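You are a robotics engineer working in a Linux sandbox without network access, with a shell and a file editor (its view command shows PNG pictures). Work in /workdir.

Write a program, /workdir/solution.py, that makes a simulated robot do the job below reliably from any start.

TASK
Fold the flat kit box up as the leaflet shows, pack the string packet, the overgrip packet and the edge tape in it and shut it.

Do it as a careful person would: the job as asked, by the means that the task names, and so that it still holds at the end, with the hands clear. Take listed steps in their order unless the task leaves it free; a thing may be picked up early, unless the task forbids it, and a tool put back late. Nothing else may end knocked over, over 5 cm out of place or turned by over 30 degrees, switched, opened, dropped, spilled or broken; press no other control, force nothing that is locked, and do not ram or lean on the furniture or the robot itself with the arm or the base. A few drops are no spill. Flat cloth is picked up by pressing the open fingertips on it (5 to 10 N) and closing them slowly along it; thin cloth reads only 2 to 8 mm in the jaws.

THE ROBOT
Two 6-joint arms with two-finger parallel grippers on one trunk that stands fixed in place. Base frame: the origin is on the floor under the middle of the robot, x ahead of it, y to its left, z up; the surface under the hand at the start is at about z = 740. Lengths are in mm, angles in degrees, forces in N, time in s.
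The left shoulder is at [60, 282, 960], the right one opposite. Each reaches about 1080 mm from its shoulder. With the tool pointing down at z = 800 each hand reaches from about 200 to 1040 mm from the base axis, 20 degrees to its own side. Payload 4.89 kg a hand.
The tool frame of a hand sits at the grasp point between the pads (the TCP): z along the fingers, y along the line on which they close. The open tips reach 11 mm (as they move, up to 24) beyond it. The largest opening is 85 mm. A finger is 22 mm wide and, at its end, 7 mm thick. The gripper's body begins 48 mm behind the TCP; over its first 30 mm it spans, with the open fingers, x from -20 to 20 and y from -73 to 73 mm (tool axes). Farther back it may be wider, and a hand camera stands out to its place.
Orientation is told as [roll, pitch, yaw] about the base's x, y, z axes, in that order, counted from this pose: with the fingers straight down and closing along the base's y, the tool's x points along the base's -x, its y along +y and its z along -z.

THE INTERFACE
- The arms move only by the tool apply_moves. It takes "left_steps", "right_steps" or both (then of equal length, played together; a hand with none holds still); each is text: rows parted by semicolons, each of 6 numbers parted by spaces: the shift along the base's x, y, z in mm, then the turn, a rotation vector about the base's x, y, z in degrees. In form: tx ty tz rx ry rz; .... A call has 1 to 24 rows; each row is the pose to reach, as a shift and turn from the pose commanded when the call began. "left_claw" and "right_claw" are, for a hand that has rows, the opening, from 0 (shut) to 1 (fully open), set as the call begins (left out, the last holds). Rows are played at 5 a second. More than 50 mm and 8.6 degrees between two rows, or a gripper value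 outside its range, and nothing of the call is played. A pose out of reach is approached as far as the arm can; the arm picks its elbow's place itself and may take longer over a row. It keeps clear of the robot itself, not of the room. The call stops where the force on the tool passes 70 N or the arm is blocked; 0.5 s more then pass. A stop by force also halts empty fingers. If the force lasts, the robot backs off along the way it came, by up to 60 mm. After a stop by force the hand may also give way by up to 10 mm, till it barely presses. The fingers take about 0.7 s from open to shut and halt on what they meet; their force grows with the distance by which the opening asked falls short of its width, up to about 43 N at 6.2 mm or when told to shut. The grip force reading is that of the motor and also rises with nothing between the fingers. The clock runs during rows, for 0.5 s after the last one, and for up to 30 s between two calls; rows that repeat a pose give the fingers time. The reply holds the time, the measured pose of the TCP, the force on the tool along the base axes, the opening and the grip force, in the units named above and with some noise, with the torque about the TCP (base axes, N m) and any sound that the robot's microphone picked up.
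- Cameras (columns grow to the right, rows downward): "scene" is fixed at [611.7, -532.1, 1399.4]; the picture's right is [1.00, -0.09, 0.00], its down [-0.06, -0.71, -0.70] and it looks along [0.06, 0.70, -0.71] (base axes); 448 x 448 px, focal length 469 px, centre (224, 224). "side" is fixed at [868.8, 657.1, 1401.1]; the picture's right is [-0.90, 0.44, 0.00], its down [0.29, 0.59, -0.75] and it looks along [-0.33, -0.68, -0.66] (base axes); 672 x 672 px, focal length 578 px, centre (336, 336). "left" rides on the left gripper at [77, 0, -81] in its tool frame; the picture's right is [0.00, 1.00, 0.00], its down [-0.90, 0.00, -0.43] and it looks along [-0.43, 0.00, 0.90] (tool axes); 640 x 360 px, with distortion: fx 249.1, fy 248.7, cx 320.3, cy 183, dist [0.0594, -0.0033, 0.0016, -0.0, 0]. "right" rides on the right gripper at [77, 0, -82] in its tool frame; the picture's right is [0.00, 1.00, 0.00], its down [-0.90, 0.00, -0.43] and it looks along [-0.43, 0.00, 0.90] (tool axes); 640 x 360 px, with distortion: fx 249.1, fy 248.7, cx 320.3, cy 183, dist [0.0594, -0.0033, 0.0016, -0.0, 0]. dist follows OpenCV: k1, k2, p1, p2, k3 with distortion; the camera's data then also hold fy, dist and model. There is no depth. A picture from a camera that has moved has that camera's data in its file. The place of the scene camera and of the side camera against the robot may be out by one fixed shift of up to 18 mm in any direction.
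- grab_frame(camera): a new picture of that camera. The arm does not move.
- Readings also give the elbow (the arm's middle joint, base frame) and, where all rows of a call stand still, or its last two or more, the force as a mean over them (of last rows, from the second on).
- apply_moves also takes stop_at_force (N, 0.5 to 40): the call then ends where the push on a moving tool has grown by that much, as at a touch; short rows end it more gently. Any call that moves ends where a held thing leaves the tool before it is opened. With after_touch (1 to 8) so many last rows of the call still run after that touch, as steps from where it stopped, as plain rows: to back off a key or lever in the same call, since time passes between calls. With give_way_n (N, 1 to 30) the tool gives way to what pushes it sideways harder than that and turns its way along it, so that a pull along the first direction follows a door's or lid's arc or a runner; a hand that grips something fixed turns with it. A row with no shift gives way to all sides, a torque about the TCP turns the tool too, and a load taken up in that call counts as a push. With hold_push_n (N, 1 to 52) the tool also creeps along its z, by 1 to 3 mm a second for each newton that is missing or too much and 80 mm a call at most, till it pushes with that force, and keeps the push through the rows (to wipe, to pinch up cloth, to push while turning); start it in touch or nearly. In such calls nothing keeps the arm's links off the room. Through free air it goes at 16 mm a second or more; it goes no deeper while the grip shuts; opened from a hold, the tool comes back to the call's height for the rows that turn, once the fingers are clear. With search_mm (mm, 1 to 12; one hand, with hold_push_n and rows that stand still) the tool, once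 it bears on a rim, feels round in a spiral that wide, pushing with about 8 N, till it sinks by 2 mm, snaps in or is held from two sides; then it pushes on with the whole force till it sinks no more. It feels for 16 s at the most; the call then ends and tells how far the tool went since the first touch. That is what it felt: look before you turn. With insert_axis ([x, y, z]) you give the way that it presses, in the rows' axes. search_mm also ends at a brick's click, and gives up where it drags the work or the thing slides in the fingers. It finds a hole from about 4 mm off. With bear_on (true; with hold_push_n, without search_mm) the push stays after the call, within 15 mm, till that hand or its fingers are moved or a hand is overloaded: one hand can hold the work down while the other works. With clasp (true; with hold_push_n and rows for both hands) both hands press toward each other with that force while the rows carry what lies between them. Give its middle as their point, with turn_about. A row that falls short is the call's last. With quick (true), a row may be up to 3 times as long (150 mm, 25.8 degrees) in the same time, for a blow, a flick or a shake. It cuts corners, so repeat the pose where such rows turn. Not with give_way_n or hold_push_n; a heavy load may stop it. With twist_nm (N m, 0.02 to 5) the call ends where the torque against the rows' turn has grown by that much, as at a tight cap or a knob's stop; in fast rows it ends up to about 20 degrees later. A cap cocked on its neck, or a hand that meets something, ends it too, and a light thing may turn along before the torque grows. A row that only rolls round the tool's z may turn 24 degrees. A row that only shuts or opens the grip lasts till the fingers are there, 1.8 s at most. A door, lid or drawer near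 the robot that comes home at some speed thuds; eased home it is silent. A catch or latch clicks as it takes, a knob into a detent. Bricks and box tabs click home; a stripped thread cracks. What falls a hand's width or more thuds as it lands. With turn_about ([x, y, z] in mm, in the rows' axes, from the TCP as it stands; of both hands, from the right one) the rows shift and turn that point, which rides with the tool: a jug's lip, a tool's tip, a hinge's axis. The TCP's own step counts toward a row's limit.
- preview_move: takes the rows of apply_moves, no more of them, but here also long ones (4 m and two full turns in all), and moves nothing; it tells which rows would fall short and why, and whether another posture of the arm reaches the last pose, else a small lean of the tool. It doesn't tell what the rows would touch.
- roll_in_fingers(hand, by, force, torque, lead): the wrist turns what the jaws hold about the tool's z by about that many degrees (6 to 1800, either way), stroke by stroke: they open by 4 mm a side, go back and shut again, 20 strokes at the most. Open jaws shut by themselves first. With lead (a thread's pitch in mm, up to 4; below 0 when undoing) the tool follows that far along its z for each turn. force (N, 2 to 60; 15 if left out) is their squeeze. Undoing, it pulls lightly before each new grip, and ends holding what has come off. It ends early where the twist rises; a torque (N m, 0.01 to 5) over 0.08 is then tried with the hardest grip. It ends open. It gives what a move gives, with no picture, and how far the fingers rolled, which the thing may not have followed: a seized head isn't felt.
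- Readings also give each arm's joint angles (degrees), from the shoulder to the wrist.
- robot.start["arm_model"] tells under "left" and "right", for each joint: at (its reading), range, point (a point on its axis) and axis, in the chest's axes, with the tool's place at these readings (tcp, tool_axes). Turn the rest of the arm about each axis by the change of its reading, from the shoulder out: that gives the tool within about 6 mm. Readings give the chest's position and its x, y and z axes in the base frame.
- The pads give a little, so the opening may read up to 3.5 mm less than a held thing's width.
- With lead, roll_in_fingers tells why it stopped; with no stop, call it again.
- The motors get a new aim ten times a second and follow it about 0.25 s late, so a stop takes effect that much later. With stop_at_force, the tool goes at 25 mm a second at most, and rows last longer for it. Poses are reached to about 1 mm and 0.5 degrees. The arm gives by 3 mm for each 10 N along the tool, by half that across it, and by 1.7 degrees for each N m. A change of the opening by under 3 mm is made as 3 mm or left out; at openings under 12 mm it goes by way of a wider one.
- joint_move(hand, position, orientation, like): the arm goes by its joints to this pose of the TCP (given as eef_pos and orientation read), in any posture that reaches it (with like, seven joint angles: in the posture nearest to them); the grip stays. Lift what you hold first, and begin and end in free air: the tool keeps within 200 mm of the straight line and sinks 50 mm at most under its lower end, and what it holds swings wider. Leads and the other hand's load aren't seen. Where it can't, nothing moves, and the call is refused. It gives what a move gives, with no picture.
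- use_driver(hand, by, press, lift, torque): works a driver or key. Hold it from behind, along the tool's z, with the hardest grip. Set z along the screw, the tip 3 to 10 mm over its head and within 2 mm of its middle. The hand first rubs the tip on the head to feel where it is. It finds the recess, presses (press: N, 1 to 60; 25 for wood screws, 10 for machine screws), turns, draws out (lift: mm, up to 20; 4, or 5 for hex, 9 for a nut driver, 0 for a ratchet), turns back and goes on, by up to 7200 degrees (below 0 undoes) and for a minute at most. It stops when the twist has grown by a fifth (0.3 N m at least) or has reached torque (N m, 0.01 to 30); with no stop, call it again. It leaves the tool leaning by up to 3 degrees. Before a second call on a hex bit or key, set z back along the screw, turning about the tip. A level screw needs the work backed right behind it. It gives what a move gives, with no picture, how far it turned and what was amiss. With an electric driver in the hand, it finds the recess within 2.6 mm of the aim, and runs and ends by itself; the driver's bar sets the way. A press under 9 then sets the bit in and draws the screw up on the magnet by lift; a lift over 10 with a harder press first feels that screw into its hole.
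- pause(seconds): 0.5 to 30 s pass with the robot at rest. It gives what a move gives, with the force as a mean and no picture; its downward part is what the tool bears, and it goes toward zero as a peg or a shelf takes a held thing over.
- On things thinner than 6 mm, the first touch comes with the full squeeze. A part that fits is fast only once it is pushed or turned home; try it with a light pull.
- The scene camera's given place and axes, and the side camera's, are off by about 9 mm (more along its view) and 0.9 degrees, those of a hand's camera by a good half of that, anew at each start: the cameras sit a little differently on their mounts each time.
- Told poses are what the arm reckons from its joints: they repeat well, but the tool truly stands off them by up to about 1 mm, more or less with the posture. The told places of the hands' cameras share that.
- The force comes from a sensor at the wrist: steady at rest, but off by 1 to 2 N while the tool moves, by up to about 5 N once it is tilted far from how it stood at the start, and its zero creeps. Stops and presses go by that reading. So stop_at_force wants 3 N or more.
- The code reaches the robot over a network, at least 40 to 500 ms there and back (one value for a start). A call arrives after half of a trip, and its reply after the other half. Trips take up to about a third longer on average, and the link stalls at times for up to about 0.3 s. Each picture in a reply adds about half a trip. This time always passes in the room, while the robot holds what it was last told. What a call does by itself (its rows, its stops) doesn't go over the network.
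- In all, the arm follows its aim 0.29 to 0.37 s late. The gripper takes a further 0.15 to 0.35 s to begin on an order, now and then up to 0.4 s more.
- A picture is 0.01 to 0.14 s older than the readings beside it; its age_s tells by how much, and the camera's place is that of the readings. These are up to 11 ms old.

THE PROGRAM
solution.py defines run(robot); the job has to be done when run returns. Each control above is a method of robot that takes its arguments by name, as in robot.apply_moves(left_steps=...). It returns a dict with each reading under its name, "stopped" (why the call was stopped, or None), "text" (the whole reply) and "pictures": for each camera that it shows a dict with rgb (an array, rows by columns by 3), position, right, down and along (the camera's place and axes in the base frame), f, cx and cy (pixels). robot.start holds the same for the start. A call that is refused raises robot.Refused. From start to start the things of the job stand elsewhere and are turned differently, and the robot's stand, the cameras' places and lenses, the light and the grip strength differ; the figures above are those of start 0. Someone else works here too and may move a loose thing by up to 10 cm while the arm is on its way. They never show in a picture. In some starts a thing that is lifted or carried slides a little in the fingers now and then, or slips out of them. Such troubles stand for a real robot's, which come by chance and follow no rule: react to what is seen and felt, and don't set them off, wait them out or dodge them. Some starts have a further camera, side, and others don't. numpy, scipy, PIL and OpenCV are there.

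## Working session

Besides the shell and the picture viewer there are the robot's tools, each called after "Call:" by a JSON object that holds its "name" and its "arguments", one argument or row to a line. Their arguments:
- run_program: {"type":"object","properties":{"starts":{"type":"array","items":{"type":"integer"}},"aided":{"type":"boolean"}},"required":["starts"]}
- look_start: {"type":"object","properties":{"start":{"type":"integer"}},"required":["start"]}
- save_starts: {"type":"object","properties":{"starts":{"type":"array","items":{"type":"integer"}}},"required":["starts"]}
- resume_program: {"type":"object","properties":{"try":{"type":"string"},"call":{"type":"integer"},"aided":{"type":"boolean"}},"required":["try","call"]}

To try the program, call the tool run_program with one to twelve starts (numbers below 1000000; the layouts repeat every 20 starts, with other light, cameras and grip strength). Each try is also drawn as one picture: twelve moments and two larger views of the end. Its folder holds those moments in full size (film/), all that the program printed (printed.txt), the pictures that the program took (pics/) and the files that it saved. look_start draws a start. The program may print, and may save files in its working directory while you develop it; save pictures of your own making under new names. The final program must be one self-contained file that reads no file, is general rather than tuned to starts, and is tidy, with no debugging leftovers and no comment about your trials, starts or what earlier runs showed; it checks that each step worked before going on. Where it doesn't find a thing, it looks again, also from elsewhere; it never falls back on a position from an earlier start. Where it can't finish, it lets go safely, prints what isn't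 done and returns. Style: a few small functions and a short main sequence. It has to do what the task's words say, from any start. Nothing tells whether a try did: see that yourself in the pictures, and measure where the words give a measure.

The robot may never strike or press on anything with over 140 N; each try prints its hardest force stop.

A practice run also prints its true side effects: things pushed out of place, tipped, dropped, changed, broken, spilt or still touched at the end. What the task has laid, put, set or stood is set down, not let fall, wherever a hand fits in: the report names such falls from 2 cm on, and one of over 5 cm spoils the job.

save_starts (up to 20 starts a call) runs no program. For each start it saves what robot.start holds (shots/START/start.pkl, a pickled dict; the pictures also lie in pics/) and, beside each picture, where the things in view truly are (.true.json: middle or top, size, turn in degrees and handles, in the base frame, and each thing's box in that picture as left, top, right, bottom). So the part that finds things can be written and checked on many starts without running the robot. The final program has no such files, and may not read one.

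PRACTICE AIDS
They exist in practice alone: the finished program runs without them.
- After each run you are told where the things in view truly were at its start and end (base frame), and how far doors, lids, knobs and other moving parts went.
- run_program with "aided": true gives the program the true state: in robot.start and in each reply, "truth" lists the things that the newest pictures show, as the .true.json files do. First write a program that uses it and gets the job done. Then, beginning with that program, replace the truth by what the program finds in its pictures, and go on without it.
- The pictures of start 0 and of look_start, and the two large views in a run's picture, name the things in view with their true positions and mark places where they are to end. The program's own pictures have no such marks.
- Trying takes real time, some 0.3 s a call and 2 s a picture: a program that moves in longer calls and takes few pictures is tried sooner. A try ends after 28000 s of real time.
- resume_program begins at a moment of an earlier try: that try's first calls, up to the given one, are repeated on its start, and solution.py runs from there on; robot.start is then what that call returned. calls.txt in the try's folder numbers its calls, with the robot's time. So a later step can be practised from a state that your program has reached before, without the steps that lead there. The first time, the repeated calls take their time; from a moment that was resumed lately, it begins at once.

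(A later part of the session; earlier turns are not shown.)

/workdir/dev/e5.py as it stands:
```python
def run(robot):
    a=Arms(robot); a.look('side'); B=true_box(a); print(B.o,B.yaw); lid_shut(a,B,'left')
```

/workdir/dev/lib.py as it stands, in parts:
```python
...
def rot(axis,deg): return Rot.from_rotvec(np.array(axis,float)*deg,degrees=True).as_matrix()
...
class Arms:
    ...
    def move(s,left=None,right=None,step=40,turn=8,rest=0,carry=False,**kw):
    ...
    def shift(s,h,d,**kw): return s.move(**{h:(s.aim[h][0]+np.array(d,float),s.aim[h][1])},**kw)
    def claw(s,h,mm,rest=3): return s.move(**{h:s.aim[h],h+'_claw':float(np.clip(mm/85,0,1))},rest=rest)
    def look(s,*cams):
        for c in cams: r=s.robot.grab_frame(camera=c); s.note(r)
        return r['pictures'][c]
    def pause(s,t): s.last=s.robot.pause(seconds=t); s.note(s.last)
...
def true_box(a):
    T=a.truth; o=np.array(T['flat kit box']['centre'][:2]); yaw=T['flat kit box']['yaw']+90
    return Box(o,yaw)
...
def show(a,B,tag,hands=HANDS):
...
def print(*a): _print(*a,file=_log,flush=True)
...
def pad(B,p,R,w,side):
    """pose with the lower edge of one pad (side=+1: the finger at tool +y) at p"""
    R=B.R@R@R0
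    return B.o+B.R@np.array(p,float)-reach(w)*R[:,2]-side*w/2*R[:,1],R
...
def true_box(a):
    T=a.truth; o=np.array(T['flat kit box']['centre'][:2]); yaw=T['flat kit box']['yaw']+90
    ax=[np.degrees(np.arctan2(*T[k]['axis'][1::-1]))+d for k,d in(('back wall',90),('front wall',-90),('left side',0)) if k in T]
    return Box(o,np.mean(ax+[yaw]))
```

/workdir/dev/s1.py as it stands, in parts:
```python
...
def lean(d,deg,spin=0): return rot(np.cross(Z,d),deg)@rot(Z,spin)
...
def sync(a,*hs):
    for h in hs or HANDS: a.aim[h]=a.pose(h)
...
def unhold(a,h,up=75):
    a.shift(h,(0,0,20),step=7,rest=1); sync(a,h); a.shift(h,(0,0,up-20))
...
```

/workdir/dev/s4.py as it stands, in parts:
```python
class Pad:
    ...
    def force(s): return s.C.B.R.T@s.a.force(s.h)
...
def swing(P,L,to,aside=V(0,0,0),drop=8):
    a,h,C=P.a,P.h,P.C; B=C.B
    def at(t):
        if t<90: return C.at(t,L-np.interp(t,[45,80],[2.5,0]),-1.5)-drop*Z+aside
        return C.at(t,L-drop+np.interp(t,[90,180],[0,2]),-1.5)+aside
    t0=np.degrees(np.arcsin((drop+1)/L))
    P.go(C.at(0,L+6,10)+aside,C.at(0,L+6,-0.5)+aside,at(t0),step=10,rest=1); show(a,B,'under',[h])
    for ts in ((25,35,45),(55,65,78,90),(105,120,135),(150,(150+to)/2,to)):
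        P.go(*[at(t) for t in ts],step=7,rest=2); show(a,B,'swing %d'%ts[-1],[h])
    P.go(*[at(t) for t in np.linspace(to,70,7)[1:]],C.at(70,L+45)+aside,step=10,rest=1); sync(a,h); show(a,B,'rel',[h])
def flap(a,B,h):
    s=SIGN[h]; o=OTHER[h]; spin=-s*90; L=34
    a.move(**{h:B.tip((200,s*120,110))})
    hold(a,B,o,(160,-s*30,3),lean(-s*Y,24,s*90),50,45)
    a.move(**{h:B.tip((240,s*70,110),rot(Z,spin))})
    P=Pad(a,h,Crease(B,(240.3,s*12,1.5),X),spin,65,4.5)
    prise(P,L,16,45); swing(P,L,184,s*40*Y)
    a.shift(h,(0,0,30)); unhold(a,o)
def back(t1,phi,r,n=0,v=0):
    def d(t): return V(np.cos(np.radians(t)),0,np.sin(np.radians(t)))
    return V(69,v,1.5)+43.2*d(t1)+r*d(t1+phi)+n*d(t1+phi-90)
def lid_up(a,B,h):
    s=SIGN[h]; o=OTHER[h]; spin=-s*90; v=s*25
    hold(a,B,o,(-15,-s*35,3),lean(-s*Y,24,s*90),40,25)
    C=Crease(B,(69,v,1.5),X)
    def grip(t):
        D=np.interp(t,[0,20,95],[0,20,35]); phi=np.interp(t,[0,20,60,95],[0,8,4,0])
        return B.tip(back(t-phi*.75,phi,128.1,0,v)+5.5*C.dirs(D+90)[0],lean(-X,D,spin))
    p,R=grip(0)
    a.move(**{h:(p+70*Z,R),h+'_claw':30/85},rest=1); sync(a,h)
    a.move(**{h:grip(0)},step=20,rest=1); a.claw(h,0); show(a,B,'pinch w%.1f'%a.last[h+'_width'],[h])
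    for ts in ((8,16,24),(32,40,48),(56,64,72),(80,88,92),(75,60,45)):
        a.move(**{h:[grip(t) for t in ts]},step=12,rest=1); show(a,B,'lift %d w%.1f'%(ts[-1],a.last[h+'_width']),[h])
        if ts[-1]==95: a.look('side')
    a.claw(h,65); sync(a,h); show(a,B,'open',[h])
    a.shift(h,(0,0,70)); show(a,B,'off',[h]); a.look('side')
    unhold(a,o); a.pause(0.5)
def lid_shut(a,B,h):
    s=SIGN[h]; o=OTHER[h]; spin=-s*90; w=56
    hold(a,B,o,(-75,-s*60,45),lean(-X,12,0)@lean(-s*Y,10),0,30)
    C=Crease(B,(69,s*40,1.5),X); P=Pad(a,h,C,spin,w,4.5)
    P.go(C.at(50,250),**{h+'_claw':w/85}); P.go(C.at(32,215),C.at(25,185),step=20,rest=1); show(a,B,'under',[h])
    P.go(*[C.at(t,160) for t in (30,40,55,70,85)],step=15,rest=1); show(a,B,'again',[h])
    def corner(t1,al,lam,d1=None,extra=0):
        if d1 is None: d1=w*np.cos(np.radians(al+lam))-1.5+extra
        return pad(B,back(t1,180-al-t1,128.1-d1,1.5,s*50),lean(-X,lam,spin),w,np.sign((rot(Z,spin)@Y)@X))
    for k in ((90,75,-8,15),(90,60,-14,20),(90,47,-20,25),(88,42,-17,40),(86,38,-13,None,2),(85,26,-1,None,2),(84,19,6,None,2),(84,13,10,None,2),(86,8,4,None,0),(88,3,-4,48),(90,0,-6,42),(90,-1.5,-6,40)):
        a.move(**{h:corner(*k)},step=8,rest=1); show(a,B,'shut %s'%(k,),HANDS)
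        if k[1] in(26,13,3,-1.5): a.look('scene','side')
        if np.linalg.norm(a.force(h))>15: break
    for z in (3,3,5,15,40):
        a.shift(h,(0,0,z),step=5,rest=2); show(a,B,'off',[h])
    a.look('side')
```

```bash
cd /workdir && ./lg; ./crop 027 'pics/*side.png' 200 200 520 520 400 3
```

```text
runs/027_start0
[558. 104. 740.] -13.922882236261518
under t571 l (208.1 40.3 78.1) F(0.1 0.2 0.1) | RS=89.1 LBE=87.9 RBE=89.2 FW=89.6 WT=89.2 IW=89.9 BW=35.4 LW=90.6 RW=91.4 FL=70 [558.0, 104.0, 742.0] -104.0 
again t574 l (54.3 40.0 159.0) F(0.7 -0.4 -0.4) | FW=90.6 BW=78.9 LID=6.2 [558.0, 104.0, 744.0] -104.0 2
shut (90, 75, -8, 15) t577 l (12.8 49.8 154.5) F(1.4 -0.2 -0.6) r (-74.8 -59.2 43.5) F(-3.9 -1.5 30.6) | LS=89.1 LBE=90 LID=11 [558.0, 105.0, 744.0] -104.0 2
shut (90, 60, -14, 20) t579 l (-11.8 50.0 142.4) F(0.8 0.3 1.4) r (-74.3 -59.2 43.5) F(-2.3 -1.2 30.1) | LID=27.1 [559.0, 105.0, 742.0] -103.0 1
shut (90, 47, -20, 25) t581 l (-28.0 49.9 127.5) F(0.6 0.9 2.2) r (-74.1 -59.3 43.6) F(-2.4 -1.0 30.3) | FW=89.3 LID=40.7 [559.0, 105.0, 742.0] -103.0 
shut (88, 42, -17, 40) t582 l (-22.0 50.0 109.5) F(-0.1 0.3 1.8) r (-73.9 -59.2 43.7) F(-2.0 -1.0 30.2) | BW=90.6 LID=44.8 FL=71.6 [559.0, 105.0, 741.0] -103.0 
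shut (86, 38, -13, None, 2) t584 l (-16.1 49.7 96.4) F(-0.7 1.3 2.2) r (-73.9 -59.2 43.7) F(-1.8 -1.3 30.1) | LID=47.8 FL=98.2 
shut (85, 26, -1, None, 2) t586 l (-23.6 49.7 76.4) F(0.5 0.4 1.7) r (-74.0 -59.2 43.6) F(-2.3 -1.2 30.0) | LID=59.8 FL=103.3 [559.0, 105.0, 742.0] -103.0 
shut (84, 19, 6, None, 2) t588 l (-26.1 50.3 64.5) F(-0.7 -0.6 1.1) r (-73.9 -59.2 43.7) F(-1.9 -1.1 30.2) | LID=67 [559.0, 105.0, 741.0] -103.0 
shut (84, 13, 10, None, 2) t590 l (-27.7 50.2 55.1) F(-0.6 1.1 1.9) r (-73.9 -59.2 43.7) F(-1.8 -1.1 30.3) | LID=73.6 
shut (86, 8, 4, None, 0) t592 l (-29.8 49.9 51.0) F(-0.5 0.8 2.3) r (-73.9 -59.2 43.6) F(-1.7 -0.8 30.1) | LID=79.8 FL=99 
shut (88, 3, -4, 48) t594 l (-37.6 49.8 48.8) F(0.8 1.2 1.6) r (-73.9 -59.2 43.6) F(-2.3 -0.9 30.5) | LID=85 FL=94.2 
shut (90, 0, -6, 42) t596 l (-45.5 49.8 45.4) F(0.9 0.9 1.4) r (-74.1 -59.2 43.5) F(-2.1 -0.6 30.1) | LID=88.6 FL=91.6 [559.0, 105.0, 742.0] -103.0 
shut (90, -1.5, -6, 40) t597 l (-46.9 50.2 43.1) F(0.4 0.4 1.5) r (-74.0 -59.2 43.6) F(-2.0 -0.8 30.1) | LID=90.2 FL=90.2 
off t600 l (-47.4 50.0 45.5) F(-0.8 0.3 0.1) | BW=89.2 
off t601 l (-47.6 50.0 49.1) F(0.4 0.8 0.0) | BW=87.3 FL=89.3 
off t603 l (-47.5 49.8 53.9) F(-0.6 0.5 -0.2) | LID=87.3 
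off t605 l (-47.9 49.6 68.4) F(-0.0 0.5 -0.6) | BW=85.4 LID=79.3 FL=87.6 
off t608 l (-47.9 50.1 108.1) F(-0.3 0.4 -0.9) | LBE=88.8 LID=64.3 FL=81.8 [559.0, 105.0, 742.0] -103.0 1
['301_side.png', '318_side.png', '322_side.png', '326_side.png', '330_side.png', '336_side.png']
```

View /workdir/pics/t.png

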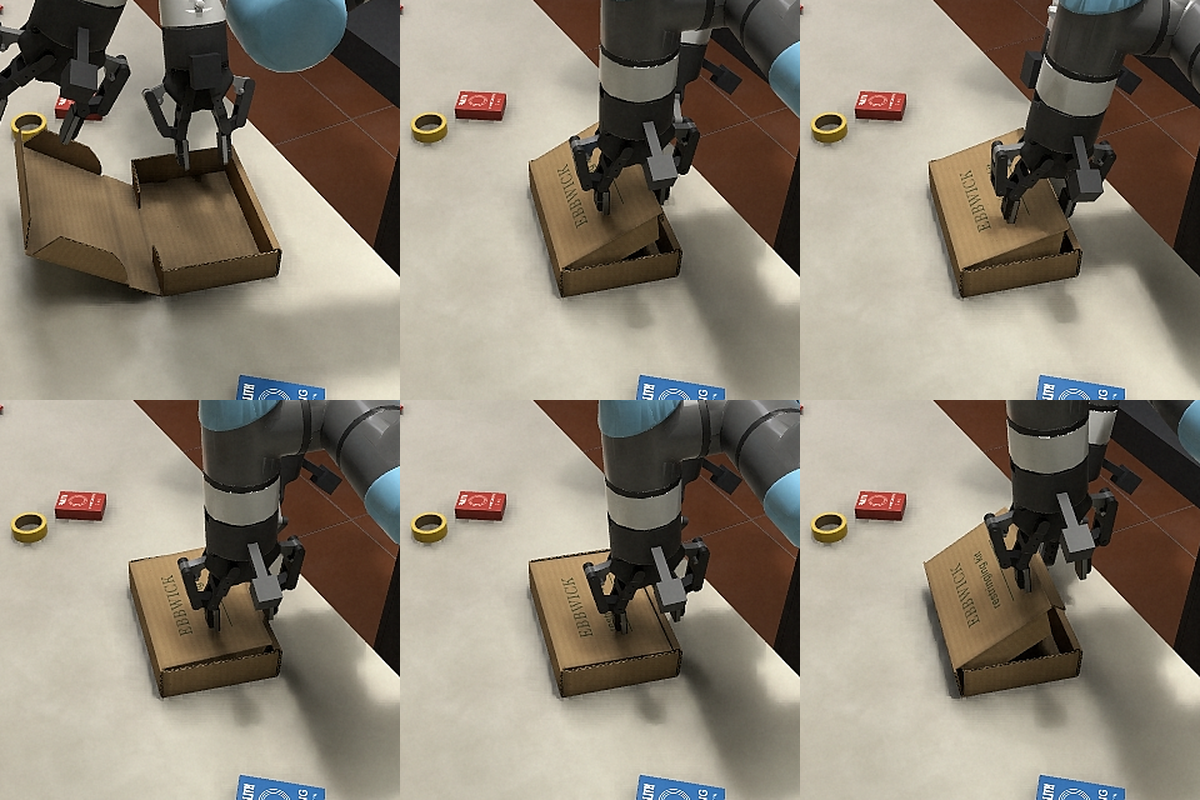

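```bash
cd /workdir
tail -22 runs/027_start0/calls.txt | cut -c1-80
cat > dev/e6.py <<'E'
def run(robot):
    a=Arms(robot); a.look('side'); B=true_box(a); print(B.o,B.yaw); h='left'; show(a,B,'start')
    for i in range(14):
        a.shift(h,(0,0,-1.5),rest=2); show(a,B,'press',[h])
        if a.force(h)[2]>22: break
    a.look('scene','side'); show(a,B,'seen',[h])
    for z in (4,4,4,5,15,40):
        a.shift(h,(0,0,z),step=5,rest=2); show(a,B,'off',[h])
    a.look('side')
E
./mk s1 s2 s4 e6
```

```text
260 583.9 s apply_moves
261 585.9 s apply_moves
262 586.2 s grab_frame
263 586.6 s grab_frame
264 588.4 s apply_moves
265 589.9 s apply_moves
266 590.2 s grab_frame
267 590.6 s grab_frame
268 592.2 s apply_moves
269 593.6 s apply_moves
270 593.9 s grab_frame
271 594.3 s grab_frame
272 595.8 s apply_moves
273 597.2 s apply_moves
274 597.5 s grab_frame
275 597.9 s grab_frame
276 599.6 s apply_moves
277 601.2 s apply_moves
278 602.8 s apply_moves
279 604.7 s apply_moves
280 607.7 s apply_moves
281 608.0 s grab_frame
```

Call:
{"name": "resume_program", "arguments": {
  "try": "runs/027_start0",
  "call": 273,
  "aided": true
}}

```text
start 0: the program ran to its end; ended at 635 s after 23 calls; force stops 0; side effects: kit box front is still touched; kit box roll is still touched; picture: runs/028_start0/film.png
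truly, at the start (base frame, mm): flat kit box middle [560.0, 107.0, 741.0], turned -99.0 degrees; string packet middle [609.0, 364.0, 748.0], turned -127.0 degrees; flat kit box inside top [562.0, 107.0, 743.0], turned -99.0 degrees; overgrip packet middle [600.0, -195.0, 749.0], turned -121.0 degrees; edge tape middle [686.0, -179.0, 749.0], turned -91.0 degrees; flat kit box left side middle [580.0, 224.0, 741.0], turned to 0.0 degrees (shut 90.0, open 0.0); flat kit box left back ear middle [669.0, 209.0, 741.0], turned to 0.0 degrees (shut 90.0, open 0.0); flat kit box left front ear middle [488.0, 239.0, 741.0], turned to -0.0 degrees (shut 90.0, open 0.0); flat kit box left lid wing middle [755.0, 185.0, 741.0], turned to 0.0 degrees (shut 90.0, open 0.0); flat kit box back wall middle [650.0, 92.0, 741.0], turned to -0.0 degrees (shut 90.0, open 0.0); flat kit box front wall middle [471.0, 122.0, 741.0], turned to -0.0 degrees (shut 90.0, open 0.0); flat kit box wall top middle [446.0, 126.0, 741.0], turned to -0.0 degrees (shut 90.0, open 0.0); flat kit box right side middle [541.0, -9.0, 741.0], turned to 0.0 degrees (shut 90.0, open 0.0); flat kit box lid middle [734.0, 78.0, 741.0], turned to 0.0 degrees (shut 90.0, open 0.0); flat kit box right back ear middle [630.0, -24.0, 741.0], turned to 0.0 degrees (shut 90.0, open 0.0); flat kit box inner wall middle [422.0, 130.0, 741.0], turned to 0.0 degrees (shut 90.0, open 0.0)
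truly, at the end (base frame, mm): flat kit box middle [559.0, 105.0, 742.0], turned -103.0 degrees; string packet middle [609.0, 364.0, 748.0], turned -127.0 degrees; flat kit box inside top [560.0, 105.0, 743.0], turned -103.0 degrees; overgrip packet middle [600.0, -195.0, 749.0], turned -121.0 degrees; edge tape middle [686.0, -179.0, 749.0], turned -91.0 degrees; flat kit box wall top middle [494.0, 120.0, 785.0], turned to 89.0 degrees (shut 90.0, open 0.0); flat kit box lid flap middle [503.0, 118.0, 785.0], turned to 90.7 degrees (shut 90.0, open 0.0); flat kit box front wall middle [491.0, 121.0, 763.0], turned to 89.4 degrees (shut 90.0, open 0.0); flat kit box inner wall middle [498.0, 119.0, 763.0], turned to 90.1 degrees (shut 90.0, open 0.0); flat kit box right lid wing middle [541.0, 15.0, 778.0], turned to 91.3 degrees (shut 90.0, open 0.0); flat kit box right side middle [536.0, 11.0, 763.0], turned to 89.4 degrees (shut 90.0, open 0.0); flat kit box lid middle [566.0, 103.0, 794.0], turned to 85.6 degrees (shut 90.0, open 0.0); flat kit box left lid wing middle [583.0, 194.0, 778.0], turned to 90.5 degrees (shut 90.0, open 0.0); flat kit box left side middle [581.0, 199.0, 763.0], turned to 89.4 degrees (shut 90.0, open 0.0); flat kit box left back ear middle [639.0, 161.0, 764.0], turned to 89.3 degrees (shut 90.0, open 0.0); flat kit box right back ear middle [606.0, 20.0, 764.0], turned to 89.3 degrees (shut 90.0, open 0.0)
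truly, parts that move: flat kit box left side turns from 90 (shut) to 0 (open) degrees: 0 at the start, 0 to 89.5 on the way, 89.4 at the end; flat kit box left back ear turns from 90 (shut) to 0 (open) degrees: 0 at the start, 0 to 90.2 on the way, 89.3 at the end; flat kit box left front ear turns from 90 (shut) to 0 (open) degrees: -0 at the start, -0 to -0 on the way, -0 at the end; flat kit box left lid wing turns from 90 (shut) to 0 (open) degrees: 0 at the start, 0 to 90.6 on the way, 90.5 at the end; flat kit box back wall turns from 90 (shut) to 0 (open) degrees: -0 at the start, -0 to 35.5 on the way, 35.4 at the end; flat kit box front wall turns from 90 (shut) to 0 (open) degrees: -0 at the start, -0 to 90.6 on the way, 89.4 at the end; flat kit box wall top turns from 90 (shut) to 0 (open) degrees: -0 at the start, -0 to 89.2 on the way, 89 at the end; flat kit box right side turns from 90 (shut) to 0 (open) degrees: 0 at the start, 0 to 89.5 on the way, 89.4 at the end
```

```bash
cd /workdir && ./lg; ./crop 028 'pics/*side.png' 200 200 520 520 400 3
```

```text
runs/028_start0
[559. 105. 740.] -13.226165935575606
start t597 l (-47.3 49.4 43.1) F(0.4 0.4 1.5) r (-75.5 -59.4 43.5) F(-2.0 -0.8 30.1) | LS=89.1 RS=89.1 RFE=89.5 LBE=90 FW=89.3 WT=89.2 IW=89.9 LID=90.2 LW=90.5 RW=91.3 FL=90.2 [559.0, 105.0, 742.0] -103.0 
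press t599 l (-46.9 49.4 41.9) F(0.7 0.8 2.3) |  
press t601 l (-47.3 49.4 40.1) F(0.6 0.9 1.9) | LID=92 FL=88.3 
press t602 l (-47.2 49.7 39.6) F(0.6 1.1 3.5) |  [559.0, 105.0, 741.0] -103.0 
press t604 l (-46.8 49.6 39.2) F(0.6 1.0 6.4) |  
press t606 l (-46.0 49.4 38.6) F(1.7 1.1 7.9) |  
press t607 l (-45.2 49.6 38.1) F(2.5 1.7 9.9) |  
press t609 l (-44.7 49.5 37.6) F(3.6 1.9 11.5) |  
press t610 l (-43.6 49.5 36.9) F(5.0 -0.5 13.3) |  
press t613 l (-43.5 49.6 36.7) F(5.7 0.2 16.2) |  
press t615 l (-43.2 49.4 35.9) F(5.2 -0.0 19.6) |  [558.0, 105.0, 741.0] -103.0 
press t617 l (-43.1 49.4 35.7) F(4.6 2.7 21.9) |  
press t619 l (-45.0 49.6 34.3) F(1.9 1.9 23.5) |  
seen t619 l (-45.0 49.6 34.3) F(1.9 1.9 23.5) |  
off t622 l (-45.1 49.5 34.6) F(2.7 2.2 15.1) |  
off t626 l (-46.6 49.4 33.4) F(-1.4 0.3 2.2) | LID=93.2 FL=87 
off t627 l (-47.4 49.2 36.9) F(-1.1 0.5 1.4) |  
off t629 l (-46.7 49.2 41.9) F(-1.2 0.3 0.7) | LID=94.4 FL=85.2 
off t631 l (-46.9 49.8 56.8) F(-0.2 0.3 -0.7) | LID=86 FL=90.7 [558.0, 105.0, 742.0] -103.0 
off t634 l (-46.4 49.6 96.8) F(-0.2 0.5 -0.9) |  [559.0, 105.0, 742.0] -103.0 
['331_side.png', '346_side.png', '354_side.png']
```

View /workdir/pics/t.png

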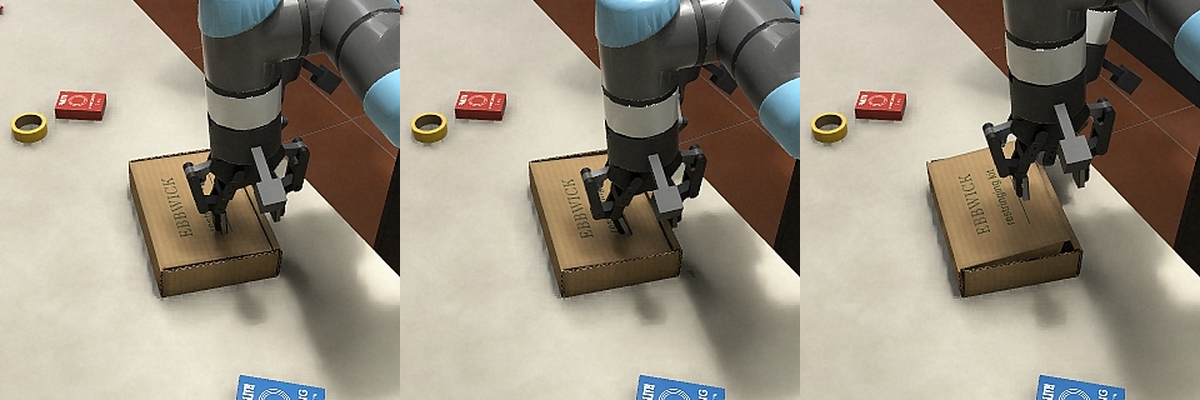

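```bash
cd /workdir
python3 - <<'E'
s=open('dev/s4.py').read()
s=s.replace("swing(P,L,184,s*40*Y)","swing(P,L,148,s*40*Y)")
s=s.replace("((25,35,45),(55,65,78,90),(105,120,135),(150,(150+to)/2,to))","((25,35,45),(55,65,78,90),np.linspace(90,to,7)[1:])")
s=s.replace("def grip(t):\n        D=np.interp(t,[0,20,95],[0,20,35]);","def grip(t,D=None):\n        D=D or np.interp(t,[0,20,95],[0,20,35]);")
s=s.replace("    a.claw(h,65); sync(a,h); show(a,B,'open',[h])","    a.move(**{h:[grip(41,44),grip(41,30)]},rest=1); show(a,B,'set',[h])\n    a.claw(h,65); sync(a,h); show(a,B,'open',[h])")
s=s.replace("spin=-s*90; w=56","spin=-s*90; w=60")
i=s.index("    def corner(")
s=s[:i]+'''    def corner(t1,al,gam,d1=None,extra=0):
        if d1 is None: d1=w*np.cos(np.radians(gam))-1.5+extra
        return pad(B,back(t1,180-al-t1,128.1-d1,1.5,s*50),lean(-X,gam-al,spin),w,np.sign((rot(Z,spin)@Y)@X))
    for k in ((90,75,62,15),(90,62,38,18),(90,52,19,22),(89,50,18,38),(87,45,22,None,0),(85,35,24,None,3),(84,26,25,None,4),(83,19,25,None,4),(83,13,22,None,4),(85,8,13,None,1),(88,3,0,52),(89,0,-5,46),(89,-1.5,-6,44),(89,-3,-7,44)):
        a.move(**{h:corner(*k)},step=8,rest=1); show(a,B,'shut %s'%(k,),[h])
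        if k[1] in(50,26,13): a.look('side')
        if np.linalg.norm(a.force(h))>15: break
    for z in (3,3,5,15,40):
        a.shift(h,(0,0,z),step=5,rest=2); show(a,B,'off',[h])
    unhold(a,o); a.look('side'); show(a,B,'end'); a.pause(30); a.look('side'); show(a,B,'later')
'''
open('dev/s4.py','w').write(s)
open('dev/e5.py','w').write('''def run(robot):
    a=Arms(robot); a.look('side'); B=true_box(a); print(B.o,B.yaw)
    flap(a,B,'left'); a.look('side'); B=true_box(a)
    lid_up(a,B,'left'); a.look('side'); B=true_box(a); print(B.o,B.yaw); lid_shut(a,B,'left')
''')
E
./mk s1 s2 s4 e5
```

```text
(no output)
```

Call:
{"name": "resume_program", "arguments": {
  "try": "runs/019_start0",
  "call": 198,
  "aided": true
}}

```text
start 0: the program ran to its end; ended at 647 s after 85 calls; force stops 0; side effects: none; picture: runs/029_start0/film.png
truly, at the start (base frame, mm): flat kit box middle [560.0, 107.0, 741.0], turned -99.0 degrees; string packet middle [609.0, 364.0, 748.0], turned -127.0 degrees; flat kit box inside top [562.0, 107.0, 743.0], turned -99.0 degrees; overgrip packet middle [600.0, -195.0, 749.0], turned -121.0 degrees; edge tape middle [686.0, -179.0, 749.0], turned -91.0 degrees; flat kit box left side middle [580.0, 224.0, 741.0], turned to 0.0 degrees (shut 90.0, open 0.0); flat kit box left back ear middle [669.0, 209.0, 741.0], turned to 0.0 degrees (shut 90.0, open 0.0); flat kit box left front ear middle [488.0, 239.0, 741.0], turned to -0.0 degrees (shut 90.0, open 0.0); flat kit box left lid wing middle [755.0, 185.0, 741.0], turned to 0.0 degrees (shut 90.0, open 0.0); flat kit box back wall middle [650.0, 92.0, 741.0], turned to -0.0 degrees (shut 90.0, open 0.0); flat kit box front wall middle [471.0, 122.0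, 741.0], turned to -0.0 degrees (shut 90.0, open 0.0); flat kit box wall top middle [446.0, 126.0, 741.0], turned to -0.0 degrees (shut 90.0, open 0.0); flat kit box right side middle [541.0, -9.0, 741.0], turned to 0.0 degrees (shut 90.0, open 0.0); flat kit box lid middle [734.0, 78.0, 741.0], turned to 0.0 degrees (shut 90.0, open 0.0); flat kit box right back ear middle [630.0, -24.0, 741.0], turned to 0.0 degrees (shut 90.0, open 0.0); flat kit box inner wall middle [422.0, 130.0, 741.0], turned to 0.0 degrees (shut 90.0, open 0.0)
truly, at the end (base frame, mm): flat kit box middle [558.0, 103.0, 741.0], turned -104.0 degrees; string packet middle [609.0, 364.0, 748.0], turned -127.0 degrees; flat kit box inside top [560.0, 103.0, 743.0], turned -104.0 degrees; overgrip packet middle [600.0, -195.0, 749.0], turned -121.0 degrees; edge tape middle [686.0, -179.0, 749.0], turned -91.0 degrees; flat kit box wall top middle [494.0, 119.0, 785.0], turned to 89.3 degrees (shut 90.0, open 0.0); flat kit box lid middle [565.0, 102.0, 785.0], turned to 92.8 degrees (shut 90.0, open 0.0); flat kit box lid flap middle [502.0, 117.0, 768.0], turned to 86.6 degrees (shut 90.0, open 0.0); flat kit box left lid wing middle [584.0, 192.0, 769.0], turned to 90.5 degrees (shut 90.0, open 0.0); flat kit box inner wall middle [497.0, 118.0, 763.0], turned to 89.8 degrees (shut 90.0, open 0.0); flat kit box front wall middle [491.0, 120.0, 763.0], turned to 89.3 degrees (shut 90.0, open 0.0); flat kit box left side middle [581.0, 197.0, 763.0], turned to 89.3 degrees (shut 90.0, open 0.0); flat kit box right lid wing middle [541.0, 13.0, 769.0], turned to 91.2 degrees (shut 90.0, open 0.0); flat kit box right side middle [535.0, 9.0, 763.0], turned to 89.3 degrees (shut 90.0, open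 0.0); flat kit box left back ear middle [639.0, 158.0, 763.0], turned to 89.3 degrees (shut 90.0, open 0.0); flat kit box back wall middle [626.0, 87.0, 763.0], turned to 87.0 degrees (shut 90.0, open 0.0)
truly, parts that move: flat kit box left side turns from 90 (shut) to 0 (open) degrees: 0 at the start, 0 to 89.3 on the way, 89.3 at the end; flat kit box left back ear turns from 90 (shut) to 0 (open) degrees: 0 at the start, 0 to 90.1 on the way, 89.3 at the end; flat kit box left front ear turns from 90 (shut) to 0 (open) degrees: -0 at the start, -0 to -0 on the way, -0 at the end; flat kit box left lid wing turns from 90 (shut) to 0 (open) degrees: 0 at the start, 0 to 90.6 on the way, 90.5 at the end; flat kit box back wall turns from 90 (shut) to 0 (open) degrees: -0 at the start, -0.3 to 90.6 on the way, 87 at the end; flat kit box front wall turns from 90 (shut) to 0 (open) degrees: -0 at the start, -0 to 90.6 on the way, 89.3 at the end; flat kit box wall top turns from 90 (shut) to 0 (open) degrees: -0 at the start, -0 to 90.6 on the way, 89.3 at the end; flat kit box right side turns from 90 (shut) to 0 (open) degrees: 0 at the start, 0 to 89.3 on the way, 89.3 at the end
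```

```bash
cd /workdir && ./lg; ./crop 029 'pics/*side.png' 200 200 520 520 400 4
```

```text
runs/029_start0
[559. 104. 740.] -13.931450876676905
table n -4.7 t481 l (246.9 11.8 -4.8) F(0.2 1.2 4.5) | LS=89 RS=89 LBE=87.6 RBE=89.3 IW=89.9 LW=90.6 RW=91.4 [559.0, 104.0, 742.0] -104.0 
edge r 27.6 meas 32.5 z -0.7 t485 l (240.1 12.0 -4.6) F(15.1 -0.9 0.5) |  
lift 18 Fr 14.2 Ft -6.3 t487 l (239.0 12.0 2.3) F(15.3 -0.6 -1.3) | FL=13 
lift 45 Fr 7.3 Ft -6.9 t490 l (233.4 12.0 15.0) F(9.9 -0.4 0.6) | FL=35.6 
let go t492 l (245.2 11.7 13.8) F(-0.1 0.6 0.0) | FL=13.4 
under t495 l (239.2 52.3 -2.9) F(5.1 1.1 0.3) | FL=14.6 
swing 45 t497 l (232.9 52.3 10.5) F(6.4 0.0 -1.5) | FL=39.4 
swing 90 t499 l (210.2 52.3 24.2) F(4.1 0.3 -0.7) | FL=84.8 
swing 148 t502 l (185.8 52.2 15.2) F(1.4 0.5 4.5) | WT=89.1 FL=137.5 
rel t506 l (234.3 52.1 72.0) F(-0.6 0.6 -0.9) | FL=71.9 
pinch w2.8 t528 l (239.6 25.0 8.2) F(-2.7 0.4 1.4) | FW=90 FL=89.9 [559.0, 104.0, 741.0] -104.0 
lift 24 w2.8 t531 l (222.8 24.6 75.4) F(-1.9 -1.1 -3.3) | BW=14.6 LID=10.3 FL=85.2 [559.0, 104.0, 742.0] -104.0 1
lift 48 w2.8 t534 l (181.5 25.1 133.7) F(-0.3 -0.6 -3.8) | BW=37.9 FL=65.9 
lift 72 w2.8 t537 l (119.3 24.6 169.5) F(1.6 -0.9 -2.3) | BW=63 FL=46.7 [559.0, 104.0, 742.0] -104.0 
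lift 92 w3.1 t540 l (60.3 24.5 178.6) F(1.8 -3.3 -2.1) | WT=90 BW=84.1 LID=9 FL=31.2 
lift 45 w3.1 t543 l (187.2 25.0 127.8) F(-1.9 -0.8 -2.3) | BW=42.9 LID=1.9 FL=70.1 
set t546 l (195.4 24.6 118.7) F(-3.0 -1.3 -3.9) | BW=38.9 FL=79.8 
open t548 l (195.5 24.9 119.1) F(0.4 -0.2 -1.0) | BW=35.6 LID=0.5 FL=70.4 [559.0, 104.0, 741.0] -104.0 
off t550 l (195.2 24.5 189.0) F(0.3 -0.3 -1.5) |  
[558. 103. 740.] -13.922882236261518
under t572 l (205.7 40.5 77.0) F(0.2 -0.0 0.0) |  [559.0, 104.0, 742.0] -104.0 
again t577 l (52.4 40.1 158.0) F(0.8 0.9 -0.5) | LBE=88.6 BW=78.9 LID=6.3 [559.0, 104.0, 744.0] -104.0 2
shut (90, 75, 62, 15) t579 l (10.8 49.7 156.2) F(1.5 1.6 0.4) | LBE=90 LID=11.4 [559.0, 104.0, 743.0] -104.0 2
shut (90, 62, 38, 18) t581 l (-11.3 49.8 150.5) F(1.3 0.6 1.9) | LID=25.5 [559.0, 104.0, 742.0] -103.0 1
shut (90, 52, 19, 22) t582 l (-23.1 50.3 142.0) F(0.3 0.1 1.7) | LID=35.8 [559.0, 104.0, 742.0] -103.0 
shut (89, 50, 18, 38) t584 l (-15.1 50.1 126.7) F(-0.4 1.0 2.1) | BW=90.6 LID=37.4 
shut (87, 45, 22, None, 0) t586 l (-10.5 50.0 105.8) F(-1.8 0.5 1.9) | LID=41.9 FL=90 [559.0, 104.0, 741.0] -103.0 
shut (85, 35, 24, None, 3) t588 l (-15.7 50.2 88.1) F(-1.4 1.3 2.1) | LID=51.8 FL=102.5 
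shut (84, 26, 25, None, 4) t590 l (-20.7 49.8 73.0) F(-0.7 0.7 1.3) | BW=89.5 LID=61.2 FL=104 
shut (83, 19, 25, None, 4) t592 l (-22.4 49.8 61.3) F(-0.5 0.7 2.8) | BW=87.7 LID=70.3 FL=103.1 
shut (83, 13, 22, None, 4) t594 l (-22.7 49.9 53.4) F(-0.7 0.8 3.0) | BW=85.3 LID=78.4 FL=101.6 
shut (85, 8, 13, None, 1) t596 l (-25.6 49.6 49.7) F(-0.1 0.2 2.4) | BW=88.3 LID=80.3 FL=102.8 
shut (88, 3, 0, 52) t599 l (-35.4 49.8 46.7) F(1.0 1.2 1.2) | BW=89.6 LID=86.3 FL=92.8 [559.0, 104.0, 742.0] -103.0 
shut (89, 0, -5, 46) t600 l (-42.3 49.8 44.5) F(1.3 0.8 1.3) | BW=90.6 LID=88.4 FL=91.7 
shut (89, -1.5, -6, 44) t602 l (-44.4 50.3 41.5) F(0.8 0.8 2.0) | LID=90.4 FL=89.9 
shut (89, -3, -7, 44) t603 l (-44.7 50.2 38.7) F(1.5 0.7 2.3) | LID=91.9 FL=88.4 [559.0, 104.0, 741.0] -103.0 
off t604 l (-44.3 49.9 41.5) F(-0.3 0.7 0.1) | BW=87.9 LID=93 FL=86.7 [559.0, 104.0, 742.0] -103.0 
off t606 l (-44.7 49.8 44.0) F(-0.0 -0.2 -0.5) | BW=87 
off t608 l (-45.3 49.5 49.4) F(-0.0 0.1 -0.3) |  
off t610 l (-45.0 50.5 64.4) F(-0.2 0.1 -0.7) |  
off t613 l (-44.5 50.3 104.3) F(-0.0 0.1 -0.7) |  
end t616 l (-44.4 50.3 104.1) F(-0.0 0.2 -0.7) r (-75.2 -61.5 104.3) F(-0.8 -0.2 0.6) |  [558.0, 103.0, 741.0] -104.0 
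later t647 l (-44.3 50.2 104.1) F(0.0 0.2 -0.8) r (-75.1 -61.6 104.6) F(-0.7 -0.2 0.9) |  
['247_side.png', '276_side.png', '294_side.png', '298_side.png', '312_side.png', '317_side.png', '320_side.png', '334_side.png', '337_side.png']
```

View /workdir/pics/t.png

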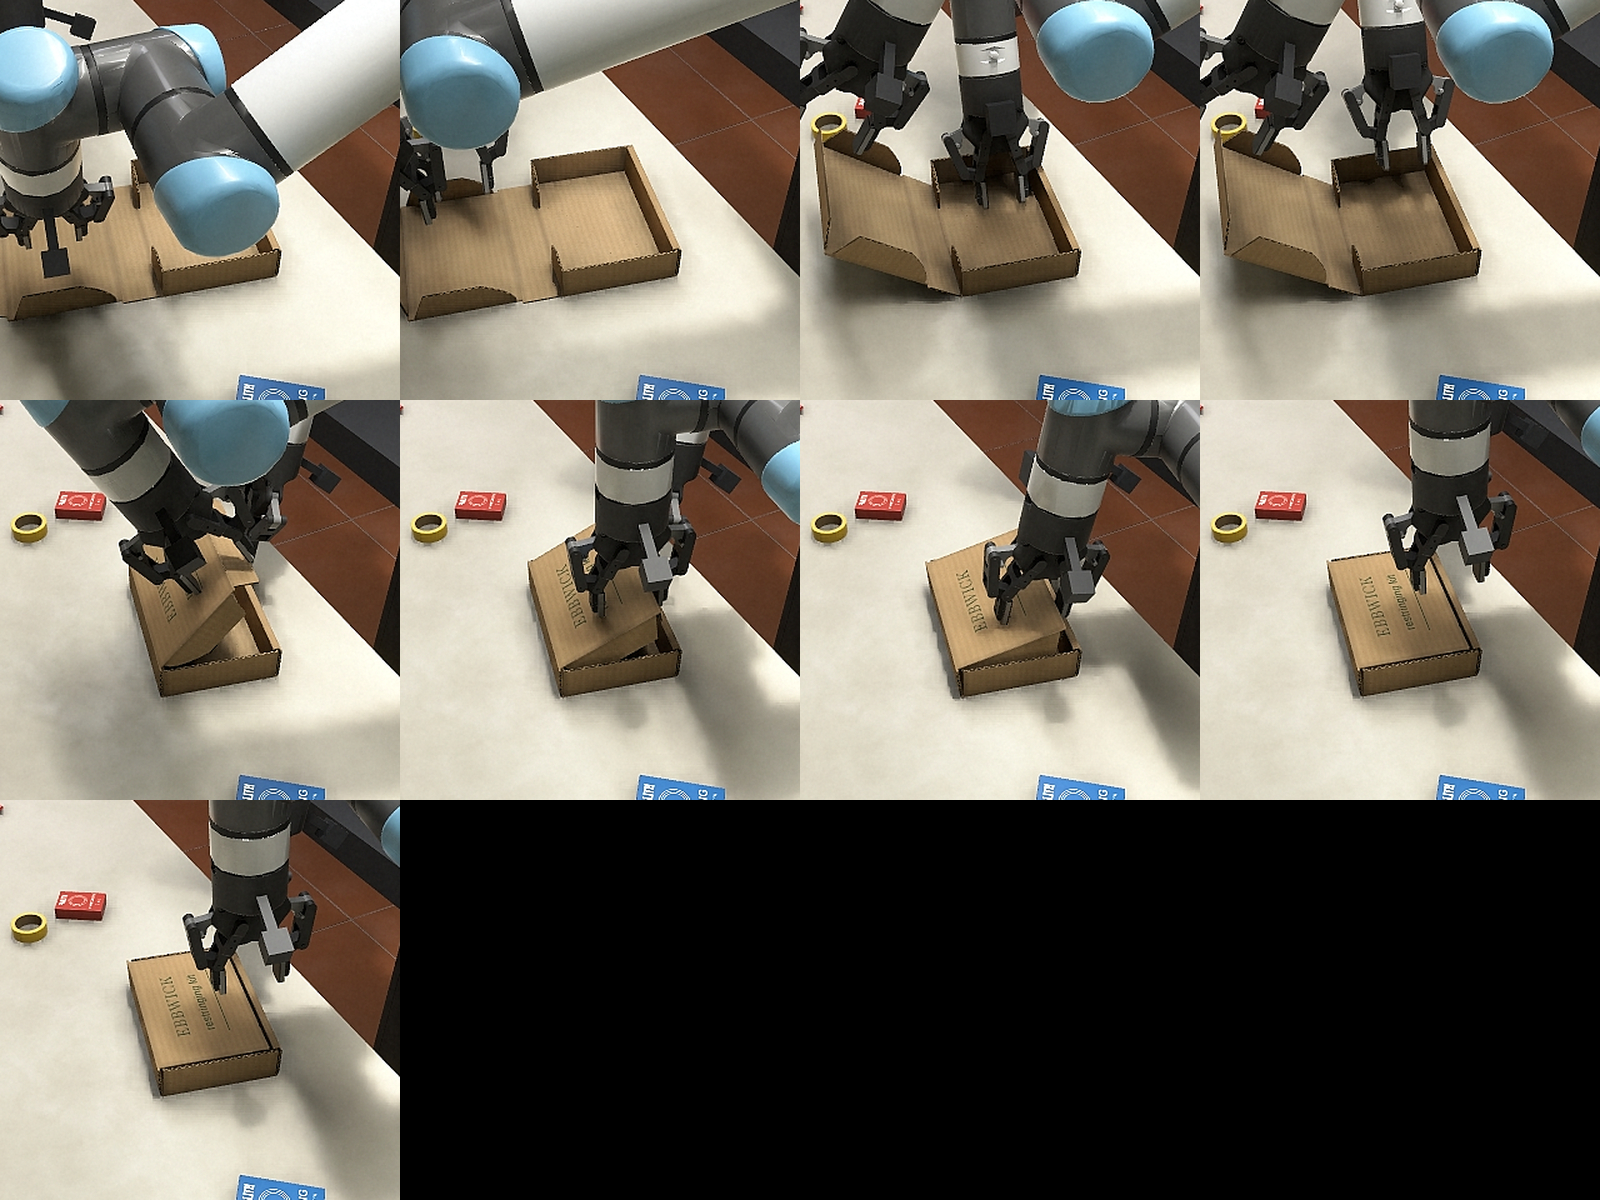

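```bash
cd /workdir
cp -r dev dev_029; cat dev/s3.py; cat tools.py hand.py; ls runs/003*/pics | head -30; ls shots/0 shots/0/pics; cat shots/0/pics/000_scene.json; echo; head -c 1500 shots/0/pics/000_scene.true.json
```

```text
def overfold(a,h,C,L,spin,upto=176,tilt=20):
    B=C.B; R=lean(C.e,tilt,spin); r=L-9
    def at(t,r=r,n=-7): return ball(B,C.at(t,r,n),R)
    a.move(**{h:at(0,L+16,30),h+'_claw':0},rest=2)
    a.move(**{h:[at(0,L+10,7)]+[at(t) for t in(40,55,70,90,110,130,150)]},step=7,rest=1); show(a,B,'over',[h])
    for t in (165,upto):
        a.move(**{h:at(t)},step=7,rest=2); show(a,B,'over %d'%t,[h])
    a.move(**{h:[at(t) for t in(150,125,100,80)]+[at(75,75)]},step=10,rest=2); show(a,B,'rel',[h])
def wing(a,B,h):
    s=SIGN[h]; o=OTHER[h]
    a.move(**{h:B.tip((150,s*150,110))})
    hold(a,B,o,(180,-s*35,3),lean(-s*Y,20,s*90),50)
    C=Crease(B,(188,s*92,1.5),s*Y)
    lift_edge(a,h,C,34,0,N=13)
    overfold(a,h,C,34,0)
    a.shift(h,(0,0,30)); unhold(a,o)
def flap(a,B,h):
    s=SIGN[h]; o=OTHER[h]; spin=-s*90; L=34
    a.move(**{h:B.tip((200,s*120,110))})
    hold(a,B,o,(165,-s*25,3),lean(-s*Y,15,s*90),32,45)
    C=Crease(B,(240.3,s*40,1.5),X)
    a.move(**{h:B.tip((240,s*70,110),rot(Z,spin))})
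    lift_edge(a,h,C,L,spin,N=15,w=60,T=5,upto=95)
    R=rot(Z,spin)
    def at(t,r=25,n=-7): return ball(B,C.at(t,r,n),R)
    a.move(**{h:at(0,34,50),h+'_claw':0},rest=2); show(a,B,'above',[h])
    for p in [at(0,34,12),at(60),at(75),at(90),at(120),at(150),at(165),at(180)]:
        a.move(**{h:p},step=7,rest=1); show(a,B,'go',[h])
    a.move(**{h:[at(t) for t in(150,125,100,80)]+[at(75,75)]},step=10,rest=2); show(a,B,'rel',[h])
    a.shift(h,(0,0,30)); unhold(a,o)
import json, glob, numpy as np, cv2
from PIL import Image
def load(png):
    c=json.load(open(png[:-4]+'.json')); c['rgb']=np.array(Image.open(png).convert('RGB')); return c
def project(c,P):
    P=np.asarray(P,float); d=P-np.array(c['position'])
    z=d@np.array(c['along']); x=d@np.array(c['right'])/z; y=d@np.array(c['down'])/z
    if 'dist' in c:
        k1,k2,p1,p2,k3=c['dist']; r2=x*x+y*y; k=1+k1*r2+k2*r2**2+k3*r2**3
        x,y=x*k+2*p1*x*y+p2*(r2+2*x*x), y*k+p1*(r2+2*y*y)+2*p2*x*y
    return np.stack([c['cx']+c['f']*x,c['cy']+c.get('fy',c['f'])*y],-1)
def rect(c,o,yaw,ur,vr,s=2,z=743):
    """image x = v (to the box's right), image y = -u"""
    a=np.radians(yaw); eu=np.array([np.cos(a),np.sin(a),0]); ev=np.array([-np.sin(a),np.cos(a),0])
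    u=np.arange(ur[1],ur[0],-1/s); v=np.arange(vr[1],vr[0],-1/s)
    P=np.array([o[0],o[1],z])+u[:,None,None]*eu+v[None,:,None]*ev
    m=project(c,P).astype('float32')
    return cv2.remap(c['rgb'],m[...,0],m[...,1],cv2.INTER_CUBIC)
def sheet(files,out,cols=2,size=None,rot=False):
    ims=[Image.open(f).convert('RGB') for f in files]
    if rot: ims=[i.rotate(180) for i in ims]
    size=size or ims[0].size
    ims=[np.array(i.resize(size,Image.LANCZOS)) for i in ims]
    while len(ims)%cols: ims.append(ims[0]*0)
    Image.fromarray(np.vstack([np.hstack(ims[i:i+cols]) for i in range(0,len(ims),cols)])).save(out)
import numpy as np
def boxes(w):
    """hand as boxes (lo,hi) in tool frame, origin TCP, z along fingers"""
    r=float(np.interp(w,[0,10,20,35,50,65,75,85],[24,24.2,24,22.9,20.7,17.5,14.6,10.9])); B=[]
    for s in (1,-1):
        def y(a,b): return sorted((s*a,s*b))
        for (x,ya,yb,z0,z1) in ((11,w/2,w/2+7,r-38,r),(14,w/2,w/2+22,r-46,r-38),(14,max(0,w/2-5),min(75,w/2+41),r-62,r-46),(16,0,63+w/8.5,-85,r-62)):
            lo,hi=y(ya,yb); B.append(((-x,lo,z0),(x,hi,z1)))
    B+= [((-20,-42,-78),(20,42,-48)),((-38,-38,-140),(38,38,-78)),((-44,-44,-200),(44,44,-140))]
    B+= [((70,-14,-115),(102,14,-78)),((38,-8,-125),(70,8,-105))]
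    B+= [((-60,-17,-120),(-36,17,-76))]
    return B
000_left.json
000_left.png
000_right.json
000_right.png
000_scene.json
000_scene.png
000_side.json
000_side.png
003_left.json
003_left.png
006_left.json
006_left.png
008_left.json
008_left.png
011_left.json
011_left.png
013_left.json
013_left.png
016_left.json
016_left.png
018_left.json
018_left.png
020_left.json
020_left.png
023_left.json
023_left.png
025_left.json
025_left.png
shots/0:
pics
start.pkl

shots/0/pics:
000_left.json
000_left.png
000_left.true.json
000_right.json
000_right.png
000_right.true.json
000_scene.json
000_scene.png
000_scene.true.json
000_side.json
000_side.png
000_side.true.json
{"position": [611.7, -532.1, 1399.4], "right": [0.9962, -0.0868, 0.0], "down": [-0.0618, -0.7091, -0.7024], "along": [0.061, 0.6997, -0.7118], "f": 469.2, "cx": 224.0, "cy": 224.0, "age_s": 0.061}
{"time_s": 0.0, "things": [{"name": "flat kit box", "centre": [560.0, 107.0, 741.0], "size": [193.0, 138.0, 3.0], "yaw": -99.0, "tilt": 0, "foot_top_z": [740.0, 743.0], "box": [132, 200, 218, 276]}, {"name": "string packet", "centre": [609.0, 364.0, 748.0], "size": [52.0, 85.0, 17.0], "yaw": -127.0, "tilt": 0, "foot_top_z": [740.0, 757.0], "box": [176, 138, 219, 166]}, {"name": "flat kit box inside", "top": [562.0, 107.0, 743.0], "size": [166.0, 101.0], "yaw": -99.0}, {"name": "overgrip packet", "centre": [600.0, -195.0, 749.0], "size": [46.0, 70.0, 19.0], "yaw": -121.0, "tilt": 0, "foot_top_z": [740.0, 759.0], "box": [179, 351, 235, 402]}, {"name": "edge tape", "centre": [686.0, -179.0, 749.0], "size": [51.0, 51.0, 18.0], "yaw": -91.0, "tilt": 0, "foot_top_z": [740.0, 758.0], "box": [247, 344, 281, 381]}, {"name": "flat kit box left side", "centre": [580.0, 224.0, 741.0], "moves": "turns", "axis": [0.99, -0.16, 0.0], "pivot":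 [576.0, 202.0, 741.0], "now": 0.0, "shut_open": [90.0, 0.0], "box": [154, 187, 219, 203]}, {"name": "flat kit box left back ear", "centre": [669.0, 209.0, 741.0], "handles": [[685.0, 197.0, 741.0]], "moves": "turns", "axis": [-0.16, -0.99, 0.0], "pivot": [645.0, 214.0, 741.0], "now": 0.0, "shut_open": [90.0, 0.0], "box": [217, 190, 242, 203]}, {"name": "flat kit box left front ear", "centre": [488.0, 239.0, 741.0], "handles": [[466.0, 233.0, 741.0]], "moves": "turns", "axis": [0.16, 0.99, 0.0], "pivot": [515.0, 235.0, 741.0], "now": -0.0, "shut_open": [
```

```bash
cd /workdir && python3 - <<'E'
import numpy as np
from PIL import Image
ims=[np.array(Image.open('shots/%d/pics/000_scene.png'%i).convert('RGB').resize((400,400))) for i in range(20)]
Image.fromarray(np.vstack([np.hstack(ims[i:i+5]) for i in range(0,20,5)])).save('pics/t.png')
E
```

```text
(no output)
```

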